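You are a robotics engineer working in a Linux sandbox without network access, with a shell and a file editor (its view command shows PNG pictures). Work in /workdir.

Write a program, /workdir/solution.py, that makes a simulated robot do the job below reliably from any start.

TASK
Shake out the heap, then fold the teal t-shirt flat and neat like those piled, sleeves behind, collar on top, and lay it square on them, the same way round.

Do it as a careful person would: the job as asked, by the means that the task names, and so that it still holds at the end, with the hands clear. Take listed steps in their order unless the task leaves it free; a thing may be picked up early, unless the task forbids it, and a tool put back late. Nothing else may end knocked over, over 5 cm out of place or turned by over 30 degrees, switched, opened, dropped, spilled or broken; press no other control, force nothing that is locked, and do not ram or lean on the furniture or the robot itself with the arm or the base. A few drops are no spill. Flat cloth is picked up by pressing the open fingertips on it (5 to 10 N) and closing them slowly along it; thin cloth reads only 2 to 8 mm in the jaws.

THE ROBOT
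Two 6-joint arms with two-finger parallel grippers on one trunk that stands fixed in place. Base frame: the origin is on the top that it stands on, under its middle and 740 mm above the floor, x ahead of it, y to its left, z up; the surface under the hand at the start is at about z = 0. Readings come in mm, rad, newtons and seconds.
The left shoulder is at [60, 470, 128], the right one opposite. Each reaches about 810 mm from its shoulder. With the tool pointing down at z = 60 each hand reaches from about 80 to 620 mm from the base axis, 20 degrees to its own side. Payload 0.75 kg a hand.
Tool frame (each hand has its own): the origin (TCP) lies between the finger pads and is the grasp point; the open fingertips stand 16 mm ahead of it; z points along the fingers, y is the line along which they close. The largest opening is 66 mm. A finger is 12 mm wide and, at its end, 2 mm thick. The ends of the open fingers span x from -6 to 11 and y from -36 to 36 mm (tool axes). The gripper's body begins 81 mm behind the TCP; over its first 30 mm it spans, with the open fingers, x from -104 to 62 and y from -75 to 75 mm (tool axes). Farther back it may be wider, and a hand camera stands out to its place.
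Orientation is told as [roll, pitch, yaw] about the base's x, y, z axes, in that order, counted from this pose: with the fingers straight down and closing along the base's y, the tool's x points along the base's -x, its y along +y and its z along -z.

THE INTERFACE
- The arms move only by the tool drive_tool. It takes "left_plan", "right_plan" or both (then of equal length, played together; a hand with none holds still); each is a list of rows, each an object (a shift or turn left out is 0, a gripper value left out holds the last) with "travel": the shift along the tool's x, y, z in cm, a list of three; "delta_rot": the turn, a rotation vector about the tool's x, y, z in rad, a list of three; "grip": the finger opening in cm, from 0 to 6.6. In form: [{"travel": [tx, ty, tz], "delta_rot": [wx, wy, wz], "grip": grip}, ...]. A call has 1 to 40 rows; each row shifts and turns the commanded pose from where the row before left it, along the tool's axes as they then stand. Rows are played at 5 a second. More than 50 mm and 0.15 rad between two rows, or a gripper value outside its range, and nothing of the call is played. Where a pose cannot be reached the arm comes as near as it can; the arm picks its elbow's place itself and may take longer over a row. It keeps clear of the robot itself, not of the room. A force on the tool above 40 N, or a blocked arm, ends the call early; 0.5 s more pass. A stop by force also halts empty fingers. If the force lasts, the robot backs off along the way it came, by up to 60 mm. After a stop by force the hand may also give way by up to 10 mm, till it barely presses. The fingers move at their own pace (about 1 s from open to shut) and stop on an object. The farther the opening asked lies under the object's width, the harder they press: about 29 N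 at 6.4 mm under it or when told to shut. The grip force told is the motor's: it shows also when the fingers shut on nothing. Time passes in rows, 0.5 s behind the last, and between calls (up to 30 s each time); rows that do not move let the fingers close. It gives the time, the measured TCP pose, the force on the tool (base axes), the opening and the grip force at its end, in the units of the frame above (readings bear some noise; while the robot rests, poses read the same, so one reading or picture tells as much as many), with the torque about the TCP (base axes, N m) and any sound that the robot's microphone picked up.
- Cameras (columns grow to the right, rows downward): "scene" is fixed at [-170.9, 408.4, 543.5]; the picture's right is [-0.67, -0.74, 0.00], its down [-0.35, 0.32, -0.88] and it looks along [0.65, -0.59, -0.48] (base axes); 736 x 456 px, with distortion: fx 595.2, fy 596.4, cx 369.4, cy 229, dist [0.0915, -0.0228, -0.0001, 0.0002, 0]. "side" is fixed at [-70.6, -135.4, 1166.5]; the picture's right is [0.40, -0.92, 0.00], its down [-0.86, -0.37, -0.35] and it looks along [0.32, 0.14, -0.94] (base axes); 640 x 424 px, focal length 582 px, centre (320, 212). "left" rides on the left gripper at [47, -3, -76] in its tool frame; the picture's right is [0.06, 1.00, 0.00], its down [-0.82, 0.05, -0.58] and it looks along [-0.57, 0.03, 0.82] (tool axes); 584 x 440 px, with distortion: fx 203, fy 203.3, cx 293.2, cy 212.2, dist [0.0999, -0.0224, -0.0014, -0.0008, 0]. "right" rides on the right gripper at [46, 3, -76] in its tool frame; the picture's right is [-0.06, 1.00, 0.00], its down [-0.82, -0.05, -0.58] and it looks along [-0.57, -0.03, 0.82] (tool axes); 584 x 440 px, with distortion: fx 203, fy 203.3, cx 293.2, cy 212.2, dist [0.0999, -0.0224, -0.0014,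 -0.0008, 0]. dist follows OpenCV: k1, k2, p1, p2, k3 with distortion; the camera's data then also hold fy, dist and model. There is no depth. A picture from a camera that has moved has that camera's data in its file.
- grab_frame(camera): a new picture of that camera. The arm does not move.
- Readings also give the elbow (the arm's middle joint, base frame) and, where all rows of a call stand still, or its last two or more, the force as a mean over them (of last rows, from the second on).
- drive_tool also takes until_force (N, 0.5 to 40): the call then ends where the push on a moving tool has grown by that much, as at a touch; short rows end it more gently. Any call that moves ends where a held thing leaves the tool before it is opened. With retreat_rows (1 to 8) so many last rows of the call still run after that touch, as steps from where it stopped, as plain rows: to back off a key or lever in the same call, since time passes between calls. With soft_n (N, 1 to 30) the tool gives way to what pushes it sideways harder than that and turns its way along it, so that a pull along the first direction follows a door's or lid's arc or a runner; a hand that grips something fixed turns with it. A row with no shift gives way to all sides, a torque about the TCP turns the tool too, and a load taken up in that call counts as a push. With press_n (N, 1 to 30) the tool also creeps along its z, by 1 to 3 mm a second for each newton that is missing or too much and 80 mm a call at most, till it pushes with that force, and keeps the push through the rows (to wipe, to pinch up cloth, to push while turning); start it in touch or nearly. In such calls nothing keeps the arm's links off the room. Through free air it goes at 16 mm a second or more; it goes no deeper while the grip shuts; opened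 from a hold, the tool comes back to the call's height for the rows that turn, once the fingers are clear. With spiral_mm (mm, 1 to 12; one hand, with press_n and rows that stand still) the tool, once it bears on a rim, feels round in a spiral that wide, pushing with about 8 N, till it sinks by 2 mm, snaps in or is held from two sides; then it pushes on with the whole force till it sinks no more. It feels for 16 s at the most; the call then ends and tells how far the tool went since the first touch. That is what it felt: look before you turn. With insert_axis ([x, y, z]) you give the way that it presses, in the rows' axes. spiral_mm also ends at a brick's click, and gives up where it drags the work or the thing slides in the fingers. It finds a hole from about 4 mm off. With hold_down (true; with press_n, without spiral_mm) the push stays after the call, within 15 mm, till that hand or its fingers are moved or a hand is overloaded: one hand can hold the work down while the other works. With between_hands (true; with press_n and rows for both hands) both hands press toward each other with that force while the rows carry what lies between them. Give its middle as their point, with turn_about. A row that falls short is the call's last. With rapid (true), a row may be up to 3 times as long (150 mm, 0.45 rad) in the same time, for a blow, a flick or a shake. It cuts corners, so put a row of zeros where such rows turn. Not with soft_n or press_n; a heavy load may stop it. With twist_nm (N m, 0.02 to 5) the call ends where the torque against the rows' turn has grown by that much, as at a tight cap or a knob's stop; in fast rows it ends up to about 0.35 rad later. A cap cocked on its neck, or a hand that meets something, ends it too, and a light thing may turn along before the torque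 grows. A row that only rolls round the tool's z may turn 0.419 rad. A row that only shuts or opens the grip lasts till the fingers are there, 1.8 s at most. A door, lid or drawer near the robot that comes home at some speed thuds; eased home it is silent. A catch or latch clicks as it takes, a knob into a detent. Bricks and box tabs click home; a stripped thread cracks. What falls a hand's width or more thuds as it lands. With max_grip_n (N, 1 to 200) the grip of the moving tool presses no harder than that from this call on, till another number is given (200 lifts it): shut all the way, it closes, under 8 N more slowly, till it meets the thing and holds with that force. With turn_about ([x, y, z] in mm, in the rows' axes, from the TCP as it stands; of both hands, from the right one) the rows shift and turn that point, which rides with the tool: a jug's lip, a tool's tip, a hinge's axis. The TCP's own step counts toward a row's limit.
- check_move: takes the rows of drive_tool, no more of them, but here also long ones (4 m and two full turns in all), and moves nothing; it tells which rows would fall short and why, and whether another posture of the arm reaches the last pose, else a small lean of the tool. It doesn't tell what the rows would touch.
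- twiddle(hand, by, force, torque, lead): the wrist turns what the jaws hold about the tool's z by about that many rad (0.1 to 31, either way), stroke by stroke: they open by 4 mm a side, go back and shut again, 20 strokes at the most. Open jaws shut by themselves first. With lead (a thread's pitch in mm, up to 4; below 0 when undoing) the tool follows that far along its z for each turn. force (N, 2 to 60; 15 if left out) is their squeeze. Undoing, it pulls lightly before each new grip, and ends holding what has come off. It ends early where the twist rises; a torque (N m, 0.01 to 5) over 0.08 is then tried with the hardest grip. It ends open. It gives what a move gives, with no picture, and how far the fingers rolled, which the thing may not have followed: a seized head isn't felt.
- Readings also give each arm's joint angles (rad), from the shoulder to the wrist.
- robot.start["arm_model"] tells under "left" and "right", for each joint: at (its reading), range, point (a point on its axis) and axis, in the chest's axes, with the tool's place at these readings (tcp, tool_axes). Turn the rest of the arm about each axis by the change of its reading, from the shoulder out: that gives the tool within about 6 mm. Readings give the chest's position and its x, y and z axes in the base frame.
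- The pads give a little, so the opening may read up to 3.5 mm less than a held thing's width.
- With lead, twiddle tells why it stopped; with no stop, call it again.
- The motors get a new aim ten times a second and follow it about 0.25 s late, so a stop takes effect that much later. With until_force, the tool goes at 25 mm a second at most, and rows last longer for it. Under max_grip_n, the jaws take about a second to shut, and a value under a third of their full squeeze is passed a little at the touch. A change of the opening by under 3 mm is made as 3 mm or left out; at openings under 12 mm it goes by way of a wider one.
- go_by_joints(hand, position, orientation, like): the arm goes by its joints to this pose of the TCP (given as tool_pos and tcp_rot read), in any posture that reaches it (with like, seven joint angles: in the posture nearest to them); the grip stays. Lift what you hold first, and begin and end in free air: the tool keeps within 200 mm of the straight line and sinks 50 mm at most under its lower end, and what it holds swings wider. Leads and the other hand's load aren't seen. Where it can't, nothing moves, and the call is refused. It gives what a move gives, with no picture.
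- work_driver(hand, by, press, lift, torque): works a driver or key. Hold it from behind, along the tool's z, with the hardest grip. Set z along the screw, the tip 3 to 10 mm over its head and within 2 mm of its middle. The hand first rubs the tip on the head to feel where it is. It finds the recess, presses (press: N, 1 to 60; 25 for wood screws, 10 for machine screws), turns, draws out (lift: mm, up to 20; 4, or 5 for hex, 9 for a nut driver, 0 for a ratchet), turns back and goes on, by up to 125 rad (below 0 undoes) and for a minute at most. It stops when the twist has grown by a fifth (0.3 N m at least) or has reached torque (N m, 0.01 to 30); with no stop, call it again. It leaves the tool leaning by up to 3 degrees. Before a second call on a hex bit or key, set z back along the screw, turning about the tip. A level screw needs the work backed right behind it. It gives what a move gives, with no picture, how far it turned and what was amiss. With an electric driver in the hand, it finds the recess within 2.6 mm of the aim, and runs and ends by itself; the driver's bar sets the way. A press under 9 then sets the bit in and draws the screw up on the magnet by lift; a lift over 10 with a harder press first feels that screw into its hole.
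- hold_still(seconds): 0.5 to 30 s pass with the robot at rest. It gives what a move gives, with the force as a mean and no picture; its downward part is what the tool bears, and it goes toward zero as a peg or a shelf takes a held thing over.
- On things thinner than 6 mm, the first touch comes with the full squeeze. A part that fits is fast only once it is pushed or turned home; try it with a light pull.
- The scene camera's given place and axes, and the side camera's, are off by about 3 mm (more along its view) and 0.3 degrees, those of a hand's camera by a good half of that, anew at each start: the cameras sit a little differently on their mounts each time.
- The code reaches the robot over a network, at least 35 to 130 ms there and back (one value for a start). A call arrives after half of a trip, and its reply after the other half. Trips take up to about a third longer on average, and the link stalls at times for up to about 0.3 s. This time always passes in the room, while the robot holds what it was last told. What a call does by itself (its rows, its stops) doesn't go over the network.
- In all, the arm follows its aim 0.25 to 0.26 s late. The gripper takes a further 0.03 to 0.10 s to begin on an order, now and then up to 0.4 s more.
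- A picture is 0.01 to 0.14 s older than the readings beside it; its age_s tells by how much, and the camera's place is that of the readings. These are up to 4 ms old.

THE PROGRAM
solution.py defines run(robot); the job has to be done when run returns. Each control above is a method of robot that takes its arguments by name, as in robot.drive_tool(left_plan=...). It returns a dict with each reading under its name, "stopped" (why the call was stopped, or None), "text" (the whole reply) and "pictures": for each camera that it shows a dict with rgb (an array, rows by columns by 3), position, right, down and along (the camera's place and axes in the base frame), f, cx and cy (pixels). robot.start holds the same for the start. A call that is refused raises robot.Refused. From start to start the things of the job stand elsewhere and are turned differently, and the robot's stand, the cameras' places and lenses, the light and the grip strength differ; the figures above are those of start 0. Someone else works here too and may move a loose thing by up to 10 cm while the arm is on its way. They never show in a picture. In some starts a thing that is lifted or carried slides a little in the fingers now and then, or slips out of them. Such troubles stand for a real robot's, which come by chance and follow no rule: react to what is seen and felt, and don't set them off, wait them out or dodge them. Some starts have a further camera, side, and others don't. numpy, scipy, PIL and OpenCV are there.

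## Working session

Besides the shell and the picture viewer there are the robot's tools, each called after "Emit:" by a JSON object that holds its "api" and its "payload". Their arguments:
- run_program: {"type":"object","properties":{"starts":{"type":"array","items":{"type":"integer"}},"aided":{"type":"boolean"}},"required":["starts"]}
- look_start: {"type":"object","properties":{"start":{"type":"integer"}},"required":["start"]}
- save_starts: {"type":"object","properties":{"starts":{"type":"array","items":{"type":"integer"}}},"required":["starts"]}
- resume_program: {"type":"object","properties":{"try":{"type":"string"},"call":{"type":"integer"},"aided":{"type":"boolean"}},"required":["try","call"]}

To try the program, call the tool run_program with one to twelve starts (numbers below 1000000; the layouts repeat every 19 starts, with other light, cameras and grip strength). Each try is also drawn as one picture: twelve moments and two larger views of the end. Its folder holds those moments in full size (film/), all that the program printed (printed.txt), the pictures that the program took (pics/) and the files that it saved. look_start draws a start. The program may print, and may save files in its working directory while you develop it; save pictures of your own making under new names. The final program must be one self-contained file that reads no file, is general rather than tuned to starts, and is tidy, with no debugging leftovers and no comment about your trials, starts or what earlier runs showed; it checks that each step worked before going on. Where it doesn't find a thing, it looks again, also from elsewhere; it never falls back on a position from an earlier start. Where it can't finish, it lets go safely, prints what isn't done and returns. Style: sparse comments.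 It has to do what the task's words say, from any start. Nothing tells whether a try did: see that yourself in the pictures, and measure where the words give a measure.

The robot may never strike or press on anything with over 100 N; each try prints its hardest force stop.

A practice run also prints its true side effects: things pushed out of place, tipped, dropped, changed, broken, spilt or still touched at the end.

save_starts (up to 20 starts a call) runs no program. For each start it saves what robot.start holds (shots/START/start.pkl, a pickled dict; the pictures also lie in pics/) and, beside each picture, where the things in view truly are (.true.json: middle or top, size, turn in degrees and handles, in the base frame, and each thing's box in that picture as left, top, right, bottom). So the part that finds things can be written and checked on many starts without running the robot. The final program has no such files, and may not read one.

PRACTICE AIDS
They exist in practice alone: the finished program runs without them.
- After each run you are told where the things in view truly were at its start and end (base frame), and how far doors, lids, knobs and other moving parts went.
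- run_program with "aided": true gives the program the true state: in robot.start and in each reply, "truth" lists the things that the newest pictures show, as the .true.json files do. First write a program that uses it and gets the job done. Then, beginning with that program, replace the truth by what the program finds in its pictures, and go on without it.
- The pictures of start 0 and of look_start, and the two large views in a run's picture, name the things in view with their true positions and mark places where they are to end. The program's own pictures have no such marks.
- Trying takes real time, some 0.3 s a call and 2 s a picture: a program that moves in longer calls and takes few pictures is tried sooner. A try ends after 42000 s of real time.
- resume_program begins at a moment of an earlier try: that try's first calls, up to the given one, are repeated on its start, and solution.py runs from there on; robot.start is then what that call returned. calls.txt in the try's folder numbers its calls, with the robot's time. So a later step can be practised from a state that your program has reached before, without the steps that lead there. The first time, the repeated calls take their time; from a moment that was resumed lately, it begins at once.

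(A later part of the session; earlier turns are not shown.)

```bash
cd /workdir && ls && wc -l src/*.py && cat mk.sh && cat src/motion.py
```

```text
cls.py
crop.py
dv.py
ed.py
fake.py
fake2.py
fv.py
hm.py
lay.py
lay2.py
lay3.py
lay4.py
mk.sh
mont.py
old
ort.py
pics
piles.pkl
pk.py
pv.py
raw.py
reg.py
reg2.py
reg3.py
runs
seq.py
shots
solution.py
src
st.py
stack.py
start0
t1.py
t2.py
t3.py
t4.py
tables.pkl
util.py
v
  102 src/dbg.py
   11 src/e10.py
   13 src/e11.py
   15 src/e12.py
   19 src/e13.py
   17 src/e14.py
   20 src/e2.py
   16 src/e3.py
   18 src/e4.py
   39 src/e5.py
    6 src/e6.py
   10 src/e7.py
   11 src/e8.py
   11 src/e9.py
  640 src/job.py
  329 src/motion.py
  144 src/shapes.py
  325 src/vision.py
 1746 total
cd /workdir; cat src/motion.py src/vision.py src/shapes.py src/job.py src/dbg.py ${1:+src/$1.py} > solution.py; python -c "import solution"
import re

import cv2
import numpy as np
from scipy import ndimage
from scipy.optimize import least_squares, minimize
from scipy.spatial.transform import Rotation as Rot

FINGERS_DOWN = np.diag([-1.0, 1.0, -1.0])
TIP = 16.0
OPEN = 66.0
UPRIGHT = np.zeros(2)
# Balls that cover a hand: x, y, z from the fingertips in tool axes, and radius.
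HAND_BALLS = np.array([[0, 0, -10, 10], [0, 0, -55, 24], [0, 0, -118, 36], [0, 52, -112, 24], [0, -52, -112, 24],
                       [-76, 0, -125, 32], [42, 0, -112, 20], [0, 0, -170, 36], [0, 0, -216, 34]], float)
MAST_BALLS = np.array([[0, 0, 15, 52], [0, 0, 70, 36]] + [[0, 0, z, 22] for z in range(110, 700, 30)], float)


class Setback(Exception):
    """A step did not work."""


class NoWay(Setback):
    """A move was not begun, as the arms cannot make it safely."""


def norm(v):
    return float(np.linalg.norm(v))


def unit(v):
    return np.asarray(v, float) / max(norm(v), 1e-9)


def heading(angle):
    return np.array([np.cos(angle), np.sin(angle)])


def bearing(v):
    return float(np.arctan2(v[1], v[0]))


def wrap(angle):
    return (angle + np.pi) % (2 * np.pi) - np.pi


def perp(v):
    return np.array([-v[1], v[0]])


def at(xy, z):
    return np.array([xy[0], xy[1], z], float)


def turn(vector):
    return cv2.Rodrigues(np.asarray(vector, float))[0]


def turn_between(a, b):
    return Rot.from_matrix(a.T @ b).as_rotvec()


def tool_axes(yaw, lean):
    """Fingers down, turned by yaw, then swung toward the level vector lean by its length."""
    return turn([lean[1], -lean[0], 0.0]) @ turn([0.0, 0.0, yaw]) @ FINGERS_DOWN


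def gap(a, b):
    return float((np.linalg.norm(a[:, None, :3] - b[:, :3], axis=-1) - a[:, None, 3] - b[:, 3]).min())


class Arm:
    """One arm's geometry, calibration and aim. Places are those of the fingertips."""

    def __init__(self, name, start):
        self.name = name
        model = start["arm_model"][name]
        points = np.array(model["point"])
        self.shoulder = points[1] + start["chest position"]
        self.side = np.sign(self.shoulder[1])
        self.upper = norm(points[3] - points[1])
        self.fore = norm(points[5] - points[3])
        self.hand = norm(model["tcp"] - points[5]) + TIP
        self.fixed = np.r_[MAST_BALLS, [[*self.shoulder[:2], 25, 128]]]
        self.home = at(self.shoulder + [230, -60 * self.side, 0], 300)
        self.errors = np.zeros(9)
        self.mount = np.zeros(6)
        self.note(start)
        self.command = self.reading
        self.adopt(*self.reading)
        self.grip = self.opening if self.opening > 15 else 0.0

    def note(self, reply):
        axes = Rot.from_euler("xyz", reply[self.name + "_tcp_rot"]).as_matrix() @ FINGERS_DOWN
        self.reading = (reply[self.name + "_tool_pos"] + TIP * axes[:, 2], axes)
        self.opening = reply[self.name + "_opening"]
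        self.force = np.array(reply[self.name + "_wrist_force"])

    def adopt(self, tip, axes):
        self.tip = tip
        self.lean = unit(axes[:2, 2]) * np.arccos(np.clip(-axes[2, 2], -1, 1))
        rest = tool_axes(0.0, self.lean).T @ axes
        middle = self.azimuth(tip)
        self.yaw = middle + wrap(np.arctan2(rest[0, 1], rest[0, 0]) - middle)

    def holds(self):
        return self.grip == 0 and 0.7 < self.opening < 30

    def azimuth(self, place):
        return bearing(np.asarray(place)[:2] - self.shoulder[:2])

    def distance(self, place):
        return norm(np.asarray(place)[:2] - self.shoulder[:2])

    def elbow_and_wrist(self, tip, axes):
        d = tip - self.hand * axes[:, 2] - self.shoulder
        span = norm(d)
        bend = np.arccos(np.clip((self.upper**2 + span**2 - self.fore**2) / (2 * self.upper * span), -1, 1))
        rise = np.arctan2(norm(d[:2]), d[2]) - bend
        return self.shoulder + at(unit(d[:2]) * np.sin(rise), np.cos(rise)) * self.upper, self.shoulder + d

    def balls(self, tip, axes):
        elbow, wrist = self.elbow_and_wrist(tip, axes)
        forearm = np.c_[np.linspace(wrist, elbow, 7)[1:], np.full(6, 30.0)]
        return np.r_[np.c_[tip + HAND_BALLS[:, :3] @ axes.T, HAND_BALLS[:, 3]], forearm]

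    def joints(self, tip, axes):
        elbow, wrist = self.elbow_and_wrist(tip, axes)
        across, along = at(perp(heading(self.azimuth(wrist))), 0.0), unit(wrist - elbow)
        return [(np.array([0.0, 0.0, 1.0]), self.shoulder), (across, self.shoulder), (across, elbow),
                (along, wrist), (unit(np.cross(along, axes[:, 2])), wrist), (axes[:, 2], wrist)]

    def correction(self, joints, errors):
        """The rigid motion from where the hand is read to where it truly is."""
        rotation, shift = np.eye(3), errors[6:9].copy()
        for (axis, point), error in zip(joints, errors):
            step = turn(axis * error)
            shift += rotation @ (point - step @ point)
            rotation = rotation @ step
        return rotation, shift

    def true_tip(self):
        rotation, shift = self.correction(self.joints(*self.reading), self.errors)
        return rotation @ self.reading[0] + shift

    def strain(self, tip, axes):
        """Above zero where the pose is out of comfortable reach."""
        elbow, wrist = self.elbow_and_wrist(tip, axes)
        span = norm(wrist - self.shoulder)
        bend = np.arccos(np.clip(unit(wrist - elbow) @ axes[:, 2], -1, 1))
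        return max((span - (self.upper + self.fore - 18)) / 100, bend - 2.05)

    def reach(self, height):
        """How far from the shoulder the fingertips get at that height, with the hand stretched out."""
        return np.sqrt((self.upper + self.fore + self.hand - 30)**2 - (height - self.shoulder[2])**2)

    def axes_for(self, tip, yaw, lean):
        """The tool's axes, rolled back where the wrist would meet its stop."""
        axes = self.leaning_axes(tip, yaw, lean)
        offset = yaw - self.azimuth(tip)
        if abs(offset) < 1.8:
            return axes
        elbow, wrist = self.elbow_and_wrist(tip, axes)
        hinge = np.cross(unit(wrist - elbow), axes[:, 2])
        roll = offset + wrap(np.arctan2(-hinge @ axes[:, 0], hinge @ axes[:, 1]) - offset)
        return axes @ turn([0, 0, (roll - np.clip(roll, -2.88, 2.88)) * np.clip(4 * norm(hinge) - 1, 0, 1)])

    def leaning_axes(self, tip, yaw, lean):
        """The tool's axes, leaning further from the shoulder where tip is otherwise out of reach."""
        if self.strain(tip, tool_axes(yaw, lean)) <= 0:
            return tool_axes(yaw, lean)
        out = heading(self.azimuth(tip))
        straight = out * np.arctan2(self.distance(tip), self.shoulder[2] - tip[2])

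        def leaning(share):
            return tool_axes(yaw, lean + share * (straight - lean))

        high = next((share for share in np.arange(1, 17) / 16 if self.strain(tip, leaning(share)) <= 0), 1.0)
        low = high - 1 / 16
        for _ in range(6):
            mid = (low + high) / 2
            low, high = (mid, high) if self.strain(tip, leaning(mid)) > 0 else (low, mid)
        return leaning(high)

    def pose(self):
        return self.tip, self.axes_for(self.tip, self.yaw, self.lean)

    def command_for(self, tip, axes):
        rotation, shift = self.correction(self.joints(tip, axes), self.errors)
        return rotation.T @ (tip - shift), rotation.T @ axes

    def route(self, tip, **end):
        """Steps to tip that swerve round the mast and the arm's own base."""
        count = max(1, int(norm(tip - self.tip) / 90))
        steps = []
        for t in np.arange(1, count + 1) / count:
            place = self.tip + t * (tip - self.tip)
            for centre in (np.zeros(2), self.shoulder[:2]):
                first, last = (min(200.0, norm(p[:2] - centre)) for p in (self.tip, tip))
                radius = min(200.0, first + 300 * t, last + 300 * (1 - t))
                place[:2] = centre + unit(place[:2] - centre) * max(radius, norm(place[:2] - centre))
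            steps.append({"tip": place, **{k: getattr(self, k) + t * (v - getattr(self, k)) for k, v in end.items()}})
        return steps

    def leg(self, step, count):
        """Rows from the present aim to that of step, the poses on the way, and the state after them."""
        tip, yaw = np.asarray(step.get("tip", self.tip), float), step.get("yaw", self.yaw)
        lean, grip = np.asarray(step.get("lean", self.lean), float), step.get("grip", self.grip)
        last_tip, last_axes = self.command
        first_tip, first_axes = self.command_for(*self.pose())
        lag, twist = last_tip - first_tip, turn_between(first_axes, last_axes)
        rows, poses = [], []
        for t in np.arange(1, count + 1) / count:
            place = self.tip + t * (tip - self.tip)
            poses.append((place, self.axes_for(place, self.yaw + t * (yaw - self.yaw), self.lean + t * (lean - self.lean))))
            place, axes = self.command_for(*poses[-1])
            place, axes = place + (1 - t) * lag, axes @ turn((1 - t) * twist)
            travel = place - last_tip - TIP * (axes[:, 2] - last_axes[:, 2])
            rows.append({"travel": (last_axes.T @ travel / 10).tolist(),
                         "delta_rot": turn_between(last_axes, axes).tolist(),
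                         "grip": float(np.clip(grip, 0, OPEN)) / 10})
            last_tip, last_axes = place, axes
        return rows, poses, (tip, yaw, lean, grip, (last_tip, last_axes))

    def state(self):
        return self.tip, self.yaw, self.lean, self.grip, self.command

    def restore(self, state):
        self.tip, self.yaw, self.lean, self.grip, self.command = state


class Mover:
    def __init__(self, robot):
        self.robot = robot
        self.arms = (Arm("left", robot.start), Arm("right", robot.start))
        self.reply = robot.start

    def clearance(self, poses):
        """The least gap between the arms at these poses, and from them to the rest of the robot."""
        balls = [arm.balls(*pose) for arm, pose in poses.items()]
        gaps = [gap(b, arm.fixed) for b, arm in zip(balls, poses)]
        return min(gaps + [gap(*balls)] if len(balls) == 2 else gaps)

    def rows_for(self, paths, speed, rapid):
        most_travel, most_turn = (148.0, 0.44) if rapid else (49.5, 0.148)
        plans, aims = {arm: [] for arm in paths}, []
        standing = {arm: arm.pose() for arm in self.arms}
        least = min(0.0, self.clearance(standing) - 3)
        for k in range(max(map(len, paths.values()))):
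            steps = {arm: path[k] if k < len(path) else {} for arm, path in paths.items()}
            count = 1
            for arm, step in steps.items():
                way = norm(step.get("tip", arm.tip) - arm.tip)
                count = max(count, step.get("rows", 1), int(np.ceil(5 * way / step.get("speed", speed))))
            while True:
                legs = {arm: arm.leg(step, count) for arm, step in steps.items()}
                excess = max(max(norm(row["delta_rot"]) / most_turn, 10 * norm(row["travel"]) / most_travel)
                             for leg in legs.values() for row in leg[0])
                if excess <= 1:
                    break
                if count > 120:
                    raise NoWay("no smooth way for the arm")
                count = max(count + 1, int(count * min(excess, 3)))
            for i in range(count):
                if self.clearance({**standing, **{arm: leg[1][i] for arm, leg in legs.items()}}) < least:
                    raise NoWay("an arm would touch the robot")
            for arm, (rows, _, state) in legs.items():
                plans[arm] += rows
                arm.restore(state)
            aims += [(k, {arm: dict(zip(("tip", "yaw", "lean", "grip"), arm.state())) for arm in paths})] * count
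        return plans, aims

    def go(self, paths, speed=240.0, **options):
        """Play paths together. A path is a list of steps: dicts of tip, yaw, lean, grip, rows and speed."""
        before = [arm.state() for arm in self.arms]
        try:
            plans, aims = self.rows_for(paths, speed, options.get("rapid"))
        except NoWay:
            for arm, state in zip(self.arms, before):
                arm.restore(state)
            raise
        size = int(np.ceil(len(aims) / np.ceil(len(aims) / 40)))
        for first in range(0, len(aims), size):
            self.reply = self.robot.drive_tool(
                **{arm.name + "_plan": rows[first:first + size] for arm, rows in plans.items()}, **options)
            for arm in self.arms:
                arm.note(self.reply)
            short = re.search("out of reach.*", self.reply["text"])
            why = self.reply["stopped"] or short and short[0]
            if not why:
                continue
            row = re.search(r"row (\d+)", why)
            k, aim = aims[min(first + (int(row[1]) - 1 if row else 0), len(aims) - 1)]
            for arm in paths:
                arm.command, arm.grip = arm.reading, aim[arm]["grip"]
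                arm.adopt(arm.true_tip(), arm.reading[1])
            rest = {arm: [aim[arm]] + path[k + 1:] for arm, path in paths.items()}
            # Cloth that only settles in the jaws stops a move too.
            if "left the tool" in why and all(arm.holds() for arm in paths if arm.grip == 0):
                return self.go(rest, speed, **options)
            if not self.reply["stopped"]:
                if any(len(path) > 1 for path in rest.values()):
                    return self.go({arm: [{**path[0], **(path[1:] or [{}])[0]}] + path[2:] for arm, path in rest.items()},
                                   speed, **options)
                if all(norm(arm.tip - aim[arm]["tip"]) < 25 for arm in paths):
                    return
            raise Setback(why.split(";")[0])

    def travel(self, goals):
        """Take the hands to their goals: straight, or else turning them beside their own shoulders first."""
        def paths(goals):
            return {arm: arm.route(**goal) + [{}] for arm, goal in goals.items()}

        try:
            self.go(paths(goals))
        except NoWay:
            for arm in goals:
                self.go(paths({arm: dict(tip=arm.home)}))
            self.go({arm: [dict(goal, tip=arm.home)] for arm, goal in goals.items()})
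            for arm, goal in goals.items():
                self.go(paths({arm: goal}))

    def settle(self, arms, sag=(-25, 14)):
        """In free air, take what the hands are off their aims as a fault of the commands."""
        for arm in arms:
            error = arm.true_tip() - arm.tip
            error[2] -= np.clip(error[2], *sag)
            turned = norm(turn_between(arm.command[1], arm.reading[1])) > 0.15
            arm.command = (arm.command[0] + error, arm.reading[1] if turned else arm.command[1])
```

```bash
cd /workdir && cat src/vision.py src/shapes.py
```

```text
CELL = 2.0
MAP_X, MAP_Y = np.meshgrid(np.arange(800, -440, -CELL), np.arange(760, -760, -CELL), indexing="ij")
MAP_XY = np.stack([MAP_X, MAP_Y], -1)
WOOD = np.array([170.0, 131.0, 75.0])


def cells(points):
    """Map column and row of places on the table."""
    points = np.asarray(points, float)
    return np.stack([MAP_Y[0, 0] - points[..., 1], MAP_X[0, 0] - points[..., 0]], -1) / CELL


def places(pixels):
    pixels = np.asarray(pixels, float)
    return np.stack([MAP_X[0, 0] - CELL * pixels[..., 1], MAP_Y[0, 0] - CELL * pixels[..., 0]], -1)


def sample(field, points):
    u, v = np.moveaxis(cells(points), -1, 0)
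    return ndimage.map_coordinates(field, [np.ravel(v), np.ravel(u)], output=float, order=1,
                                   mode="nearest").reshape(np.shape(u))


def morph(mask, operation, radius):
    size = 2 * int(round(radius / CELL)) + 1
    disc = cv2.getStructuringElement(cv2.MORPH_ELLIPSE, (size, size))
    return cv2.morphologyEx(mask.astype(np.uint8), operation, disc) > 0


def area(mask):
    return float(mask.sum()) * CELL**2


def patches(mask, least):
    """The connected parts of mask that have at least that area, largest first."""
    labels, _ = ndimage.label(mask)
    sizes = np.bincount(labels.ravel())[1:] * CELL**2
    return [labels == k + 1 for k in np.argsort(-sizes) if sizes[k] >= least]


def hull(points):
    mask = np.zeros(MAP_X.shape, np.uint8)
    cv2.fillConvexPoly(mask, cv2.convexHull(np.round(cells(points)).astype(np.int32)), 1)
    return mask > 0


def depth_inside(mask):
    """The distance to mask's edge, below zero outside."""
    inside, outside = (cv2.distanceTransform(m.astype(np.uint8), cv2.DIST_L2, 0) for m in (mask, ~mask))
    return np.where(mask, inside - 0.5, 0.5 - outside) * CELL


def near(centre, radius):
    return np.hypot(MAP_X - centre[0], MAP_Y - centre[1]) < radius


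def is_teal(rgb):
    r, g, b = np.moveaxis(rgb.astype(np.float32), -1, 0)
    return (g - r > 0.09 * (g + r) + 4) & (b > 0.4 * g) & (b < 1.4 * g)


def warmth(rgb):
    r, g, b = np.moveaxis(rgb.astype(np.float32), -1, 0)
    return (r - b) * (r >= g)


def wood_colour(rgb):
    """The median colour of the warmest part of a picture, or None if it shows little wood."""
    pixels = rgb[::3, ::3].reshape(-1, 3).astype(float)
    pixels = pixels[(warmth(pixels) > 35) & (pixels.max(1) < 250)]
    if len(pixels) < 1500:
        return None
    share = warmth(pixels) / pixels[:, 0]
    return np.median(pixels[share >= np.median(share)], axis=0)


class View:
    """A picture with its camera's pose."""

    def __init__(self, picture, gains=1.0):
        self.rgb = np.clip(picture["rgb"] * gains, 0, 255).astype(np.uint8)
        self.position = np.array(picture["position"], float)
        self.axes = np.array([picture["right"], picture["down"], picture["along"]], float).T
        self.focal = np.array([picture["f"], picture.get("fy", picture["f"])], float)
        self.centre = np.array([picture["cx"], picture["cy"]], float)
        self.dist = picture.get("dist", [0.0] * 5)
        warm = warmth(self.rgb)
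        self.wood_warmth = float(np.percentile(np.r_[warm[warm > 35], 100], 80))

    def moved(self, rotation, shift, mount=np.zeros(6)):
        view = object.__new__(View)
        view.__dict__.update(self.__dict__)
        view.position = rotation @ (self.position + self.axes @ mount[3:]) + shift
        view.axes = rotation @ self.axes @ turn(mount[:3])
        return view

    def remounted(self, mount):
        return self.moved(np.eye(3), 0.0, mount)

    def project(self, points):
        d = (np.asarray(points, float) - self.position) @ self.axes
        depth = np.maximum(d[..., 2], 1e-3)
        x, y = d[..., 0] / depth, d[..., 1] / depth
        k1, k2, p1, p2, k3 = self.dist
        behind = x * x + y * y > 3.0
        r2 = np.minimum(x * x + y * y, 3.0)
        gain = 1 + r2 * (k1 + r2 * (k2 + r2 * k3))
        pixels = np.stack([x * gain + 2 * p1 * x * y + p2 * (r2 + 2 * x * x),
                           y * gain + 2 * p2 * x * y + p1 * (r2 + 2 * y * y)], -1) * self.focal + self.centre
        pixels[behind] = -99.0
        return pixels

    def plan(self, height=0.0, most_slant=1.6):
        """The picture laid on the map, true for things at that height. Black where unseen."""
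        within = near(self.position, most_slant * (self.position[2] - height))
        pixels = np.full(MAP_XY.shape, -99, np.float32)
        pixels[within] = self.project(np.pad(MAP_XY[within], ((0, 0), (0, 1)), constant_values=height))
        inside = ((pixels > 1) & (pixels < np.array(self.rgb.shape[1::-1]) - 2)).all(-1)
        return cv2.remap(self.rgb, pixels, None, cv2.INTER_LINEAR) * inside[..., None]

    def cast(self, points, height):
        """Where points appear on the plan for that height."""
        rays = np.asarray(points, float) - self.position
        return self.position[:2] + rays[..., :2] * (height - self.position[2]) / rays[..., 2:]

    def is_wood(self, plan, share=0.45):
        return warmth(plan) > share * self.wood_warmth


def grain(view, most_slant=1.6):
    """The fine pattern of the table top on the map, and where it is seen."""
    plan = view.plan(0.0, most_slant)
    wood = morph(view.is_wood(plan), cv2.MORPH_CLOSE, 10)
    weight = (morph(wood, cv2.MORPH_ERODE, 5) & ~morph(is_teal(plan), cv2.MORPH_DILATE, 12)).astype(np.float32)
    light = np.log(cv2.cvtColor(plan, cv2.COLOR_RGB2GRAY).astype(np.float32) + 5) * weight
    fine, coarse = (cv2.GaussianBlur(light, (0, 0), s) / (cv2.GaussianBlur(weight, (0, 0), s) + 1e-3) for s in (0.8, 5))
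    return (fine - coarse) * weight, weight


def grain_matches(reference, view, search, half=22):
    """Pixels of view and the places on the table that they show."""
    pattern, seen = grain(view)
    usable = np.minimum(*(cv2.blur(m, (2 * half + 1,) * 2) for m in (seen, reference[1]))) > 0.75
    edge = half + search
    here, there = [], []
    for v, u in np.argwhere(usable[edge:-edge:14, edge:-edge:14]) * 14 + edge:
        score = cv2.matchTemplate(reference[0][v - edge:v + edge + 1, u - edge:u + edge + 1],
                                  pattern[v - half:v + half + 1, u - half:u + half + 1], cv2.TM_CCOEFF_NORMED)
        j, i = np.unravel_index(score.argmax(), score.shape)
        if score[j, i] < 0.45 or min(i, j) == 0 or max(i, j) == 2 * search:
            continue
        s = score[j - 1:j + 2, i - 1:i + 2].astype(float)
        mixed = (s[0, 2] + s[2, 0] - s[0, 0] - s[2, 2]) / 4
        sharpness = np.array([[2 * s[1, 1] - s[1, 0] - s[1, 2], mixed], [mixed, 2 * s[1, 1] - s[0, 1] - s[2, 1]]])
        if np.linalg.eigvalsh(sharpness)[0] > 0.002:
            fraction = np.linalg.solve(sharpness, [(s[1, 2] - s[1, 0]) / 2, (s[2, 1] - s[0, 1]) / 2])
            here.append([u, v])
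            there.append([u + i - search, v + j - search] + np.clip(fraction, -1, 1))
    if len(here) < 12:
        return None
    here, there = (np.pad(places(p), ((0, 0), (0, 1))) for p in (here, there))
    return view.project(here), there


def register(reference, view, searches=(22, 8, 4), spread=(0.08, 20.0)):
    """The change of view's pose that lays its table pattern on the reference, with the matches."""
    mount, scale = np.zeros(6), np.repeat(spread, 3)
    for search in searches:
        found = grain_matches(reference, view.remounted(mount), search)
        if found is None:
            return None
        pixels, points = found
        for tolerance in (8, 3, 1.5) if search > 4 else (1,):
            mount = least_squares(lambda x: np.r_[(view.remounted(x).project(points) - pixels).ravel(), x / scale],
                                  mount, loss="cauchy", f_scale=tolerance, x_scale=scale).x
    good = np.linalg.norm(view.remounted(mount).project(points) - pixels, axis=1) < 2.0
    if good.sum() < 12 or good.mean() < 0.6:
        return None
    return mount, pixels[good], points[good]


def hand_view(arm, view, joints, errors, mount):
    return view.moved(*arm.correction(joints, errors), mount)


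def fit_arm(arm, samples):
    """Joint offsets and camera mount from pictures matched to the table."""
    spread = np.array([0.015, 0.008, 0.008, 0.05, 0.05, 0.05, 6, 6, 3, 0.004, 0.004, 0.004, 1.5, 1.5, 1.5])

    def misfit(x):
        parts = [(hand_view(arm, view, joints, x[:9], x[9:]).project(points) - pixels).ravel() / np.sqrt(len(pixels) / 6)
                 for view, joints, pixels, points in samples]
        return np.concatenate(parts + [x / spread])

    x = least_squares(misfit, np.r_[arm.errors, arm.mount], x_scale=spread, loss="soft_l1").x
    arm.errors, arm.mount = x[:9], x[9:]


class Sight:
    """What several views together show at one height: cloth is what one sees teal and none sees as table."""

    def __init__(self, views, height, pile=None):
        self.views = views
        teal, self.wood, self.white = (np.zeros(MAP_X.shape, bool) for _ in range(3))
        self.seen = near((0, 0), 60)
        for view in views:
            plan = view.plan(height, 1.3)
            clear = ~morph(hull(view.cast(pile.corners(), height)), cv2.MORPH_DILATE, 5) if pile else True
            green = is_teal(plan)
            print_ = prints(plan, green)
            teal |= (green | print_) & clear
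            self.white |= print_ & clear
            for patch in patches(morph(view.is_wood(plan) & ~print_, cv2.MORPH_OPEN, 2), 1500):
                self.wood |= patch
            self.seen |= green | (plan.max(-1) > 75)
        self.seen |= self.wood
        self.teal = morph(ndimage.binary_fill_holes(teal & ~self.wood), cv2.MORPH_OPEN, 4)
        self.cloth = (patches(self.teal, 5000) or [np.zeros_like(teal)])[0]
        self.points = MAP_XY[self.cloth]
        self.depth = depth_inside(self.cloth)

    def inward(self, place, distance):
        """The point that lies so much deeper in the cloth than place."""
        ring = np.array([heading(angle) for angle in np.arange(8) * np.pi / 4])
        return place + distance * unit(sample(self.depth, place + 12 * ring) @ ring)


def prints(plan, teal):
    """Where a plan shows the flower print: white petals on the cloth and what they enclose."""
    bright = plan.min(-1) > 2.2 * np.median(np.r_[plan[teal].min(-1), 30]) + 15
    found = np.zeros_like(teal)
    labels, _ = ndimage.label(ndimage.binary_fill_holes(morph(teal, cv2.MORPH_CLOSE, 2)) & ~teal)
    for k, box in enumerate(ndimage.find_objects(labels)):
        hole = labels[box] == k + 1
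        if 200 < area(hole) < 12000 and bright[box][hole].mean() > 0.45:
            found[box] |= hole
    return found


class Eyes:
    """The cameras. Hand pictures are tied to one another by the grain of the table."""

    POSES = [(300, 260, 230, -0.9, -0.1, 0.2), (250, 170, 190, -2.0, 0.1, 0.2), (330, 160, 210, -2.3, -0.1, -0.25),
             (150, 190, 190, -1.2, -0.25, 0.1), (200, 160, 200, 0.0, -0.3, -0.3), (300, 230, 340, -0.6, 0.25, -0.1),
             (140, 300, 280, -1.9, -0.2, -0.3), (360, 400, 300, 0.0, 0.2, 0.0)]

    def __init__(self, mover):
        self.mover = mover
        self.overhead = ["side"] if "side" in mover.reply["pictures"] else []
        self.atlas = None
        self.casts = {}

    def grab(self, camera):
        """A new view, with the camera's colour cast taken out by the colour of the table."""
        picture = self.mover.robot.grab_frame(camera=camera)["pictures"][camera]
        colours = self.casts.setdefault(camera, [])
        colour = wood_colour(picture["rgb"])
        if colour is not None:
            colours.append(colour)
        return View(picture, WOOD / np.median(colours or [WOOD], axis=0))

    def extend(self, view):
        pattern, seen = grain(view, 1.2)
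        self.atlas = np.where(self.atlas[1] > 0, self.atlas[0], pattern), np.maximum(self.atlas[1], seen)

    def calibrate(self):
        """Measure how far each hand truly lies from its readings. Returns the views taken."""
        arms = self.mover.arms
        self.mover.go({arm: arm.route(at(arm.shoulder + [210, 30 * arm.side, 0], 300), yaw=0.3 * arm.side,
                                      lean=UPRIGHT, grip=OPEN) for arm in arms})
        fixed = [self.grab(camera) for camera in self.overhead + ["scene"]]
        self.atlas = grain(fixed[0], 2.5)
        shots = {arm: [] for arm in arms}
        for x, y, z, yaw, *lean in self.POSES:
            self.mover.go({arm: [dict(tip=np.array([x, y * arm.side, z]), yaw=yaw * arm.side,
                                      lean=np.multiply(lean, [1, arm.side])), {}] for arm in arms})
            for arm in arms:
                shots[arm].append((self.grab(arm.name), arm.joints(*arm.reading)))
        for _ in range(2):
            views = []
            for arm in arms:
                samples = []
                for view, joints in shots[arm]:
                    guess = hand_view(arm, view, joints, arm.errors, arm.mount)
                    found = register(self.atlas, guess)
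                    if found:
                        samples.append((view, joints, *found[1:]))
                        views.append(guess.remounted(found[0]))
                fit_arm(arm, samples)
            for view in views:
                self.extend(view)
        return fixed + (views or [hand_view(arm, *shot, arm.errors, arm.mount) for arm in arms for shot in shots[arm]])

    def from_hand(self, arm):
        view = hand_view(arm, self.grab(arm.name), arm.joints(*arm.reading), arm.errors, arm.mount)
        found = register(self.atlas, view, (8, 4), (0.01, 3.0))
        if found:
            view = view.remounted(found[0])
            self.extend(view)
        return view

    def glance(self, arms):
        return [self.from_hand(arm) for arm in arms] + [self.grab(camera) for camera in self.overhead]

    def perch(self, arm, centre, height, back, swing):
        """Steps to a pose from which the hand's camera looks down on centre."""
        angle = arm.azimuth(centre) + swing * arm.side
        radius = np.clip(arm.distance(centre) - back, 190, 430)
        place = arm.shoulder[:2] + radius * heading(angle)
        place = unit(place) * max(norm(place), 210)
        tilt = np.arctan2(norm(centre - place) + 47, height + 92) - 0.15
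        yaw = arm.azimuth(place) + wrap(bearing(centre - place) - arm.azimuth(place))
        rise = [dict(tip=at(arm.tip, 130))] if arm.tip[2] < 125 else []
        return rise, dict(tip=at(place, height), yaw=yaw, lean=unit(centre - place) * min(tilt, 0.6), grip=OPEN)

    def look(self, centre, arms=None, height=360.0, back=200.0, swing=0.0):
        arms = arms or self.mover.arms
        poses = {arm: self.perch(arm, np.asarray(centre, float), height, back, swing) for arm in arms}
        if any(rise for rise, _ in poses.values()):
            self.mover.go({arm: rise for arm, (rise, _) in poses.items() if rise})
        self.mover.travel({arm: pose for arm, (_, pose) in poses.items()})
        self.mover.settle(arms)
        return self.glance(arms)


# Half of the spread shirt's outline: distance from the hem, distance from the middle line.
HALF_SHIRT = np.array([(0, 0), (2, 157), (253, 159), (254, 196), (330, 237), (388, 158), (416, 100), (434, 51), (423, 0)])
SHIRT_LENGTH = 434.0
BODY_HALF = 158.0


def trace(corners, step=12.0):
    return np.concatenate([np.linspace(a, b, int(norm(b - a) / step) + 1, endpoint=False)
                           for a, b in zip(corners[:-1], corners[1:])])


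SHIRT_OUTLINE = trace(np.r_[HALF_SHIRT, HALF_SHIRT[-2::-1] * [1, -1]].astype(float))
BODY_OUTLINE = SHIRT_OUTLINE[(SHIRT_OUTLINE[:, 0] < 240) | (SHIRT_OUTLINE[:, 0] > 395)]


def grid(along, across, count=(8, 12)):
    return np.stack(np.meshgrid(np.linspace(*along, count[0]), np.linspace(*across, count[1])), -1).reshape(-1, 2)


class Frame:
    """Axes on the table. For the shirt they start at the hem's middle and point to the collar and to the left."""

    def __init__(self, origin, angle):
        self.origin, self.angle = np.asarray(origin, float), float(angle)
        self.along = heading(angle)
        self.across = perp(self.along)

    def place(self, coords):
        return self.origin + np.asarray(coords, float) @ np.array([self.along, self.across])

    def coords(self, points):
        return (points - self.origin) @ np.array([self.along, self.across]).T


def fit_outline(depth, outline, guesses):
    """The frame that lays outline best on the edge of a shape, and its cost."""
    fits = [least_squares(lambda x: sample(depth, Frame(x[:2], x[2]).place(outline)), [*guess.origin, guess.angle],
                          loss="cauchy", f_scale=5, x_scale=(1, 1, 0.005), max_nfev=40)
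            for guess in guesses]
    best = min(fits, key=lambda fit: fit.cost)
    return Frame(best.x[:2], wrap(best.x[2])), best.cost / len(outline)


def extreme(points, direction, band=4.0):
    reach = points @ unit(direction)
    return points[reach > reach.max() - band].mean(0)


def borders(coords, low, high):
    """The median right and left border of a shape between two distances along its frame."""
    rows = [coords[(coords[:, 0] >= s) & (coords[:, 0] < s + 6), 1] for s in np.arange(low, high, 6)]
    ends = [(row.min(), row.max()) for row in rows if len(row)]
    if not ends:
        raise Setback("the cloth is not where it should be")
    return np.median(ends, axis=0)


def hems(sight):
    """Frames in which the cloth ends like the shirt's hem, each with its misfit in mm."""
    outline = trace(np.array([(110, 154), (0, 154), (0, -154), (110, -154)], float))
    inside = grid((25, 130), (-125, 125))
    found = []
    for angle in np.arange(0, 2 * np.pi, np.pi / 12):
        coords = Frame((0, 0), angle).coords(sight.points)
        low = np.percentile(coords[:, 0], 1.5)
        end = coords[coords[:, 0] < low + 90, 1]
        guess = Frame(Frame((0, 0), angle).place((low, (end.min() + end.max()) / 2)), angle)
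        frame, _ = fit_outline(sight.depth, outline, [guess])
        misfit = (np.minimum(abs(sample(sight.depth, frame.place(outline))), 30).mean()
                  + 40 * (sample(sight.depth, frame.place(inside)) < 0).mean())
        if all(norm(frame.origin - other.origin) > 30 for other, _ in found):
            found.append((frame, misfit))
    return found


class Pile(Frame):
    """The pile: its axes start at its middle and point from the collars to the fold."""

    def __init__(self, origin, angle, length=222.0, width=180.0, height=42.0):
        super().__init__(origin, angle)
        self.length, self.width, self.height = length, width, height
        self.flower = self.place((45, 0))

    def corners(self):
        return np.array([at(self.place((s * self.length / 2, v * self.width / 2)), z)
                         for s in (1, -1) for v in (1, -1) for z in (0, self.height)])

    def gap(self, balls):
        offsets = np.c_[abs(self.coords(balls[:, :2])), balls[:, 2]] - (self.length / 2, self.width / 2, self.height + 6)
        return float((np.linalg.norm(np.maximum(offsets, 0), axis=1) - balls[:, 3]).min())

    def footprint(self):
        return hull(self.corners()[:, :2])


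def flowers(view, height):
    """The middles of the whole flower prints that view shows, taken to lie at that height."""
    plan = view.plan(height, 2.5)
    return [MAP_XY[patch].mean(0) for patch in patches(prints(plan, is_teal(plan)), 2200)]


def locate_flower(views, guess, radius=70.0):
    """The point nearest to the lines of sight to the flower at about guess, or None if no view shows it."""
    matrix, target, seen = np.diag([0, 0, 2e-3]), np.array([0, 0, 2e-3 * guess[2]]), False
    for view in views:
        for place in flowers(view, guess[2]):
            if norm(place - guess[:2]) < radius:
                ray = unit(at(place, guess[2]) - view.position)
                across = np.eye(3) - np.outer(ray, ray)
                matrix, target, seen = matrix + across, target + across @ view.position, True
    return np.linalg.solve(matrix, target) if seen else None


def fit_pile(views, flower):
    """The pile under that flower, and how ill its outline fits."""
    sight = Sight(views, 0.7 * flower[2])
    depth = depth_inside(sight.teal & near(flower, 200))
    outline = trace(np.array([(-105, 90), (111, 90), (111, -90), (-105, -90), (-105, 90)], float))
    guesses = [Frame(flower[:2] - 45 * heading(angle), angle) for angle in np.arange(0, 2 * np.pi, np.pi / 12)]
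    guesses.sort(key=lambda guess: np.minimum(abs(sample(depth, guess.place(outline))), 20).mean())
    frame, cost = fit_outline(depth, outline, guesses[:1])
    coords = frame.coords(MAP_XY[depth > 0])
    coords = coords[(abs(coords) < (135, 110)).all(1)]
    right, left = borders(coords, -80, 80)
    front, back = borders(coords[:, ::-1], -66, 66)
    front = min(front, *(borders(coords[:, ::-1], v - 9, v + 9)[0] for v in (-52, 52)))
    pile = Pile(frame.place(((front + back) / 2, (left + right) / 2)), frame.angle, back - front, left - right, flower[2])
    pile.flower = flower[:2]
    return pile, cost


def table_top(views):
    """The table on the map: the hull of what most views show as wood around the robot."""
    votes = np.zeros(MAP_X.shape)
    for view in views:
        plan = view.plan(0.0, 1.5)
        votes += 1.5 * view.is_wood(plan, 0.62) - (~view.is_wood(plan) & ~is_teal(plan) & (plan.max(-1) > 60))
    wood = morph(morph(votes > 0, cv2.MORPH_CLOSE, 6), cv2.MORPH_OPEN, 16)
    parts = [part for part in patches(wood, 10000) if area(part & near((80, 0), 300)) > 5000]
    if not parts:
        raise Setback("the table is not seen")
    return hull(MAP_XY[np.any(parts, axis=0)])
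```

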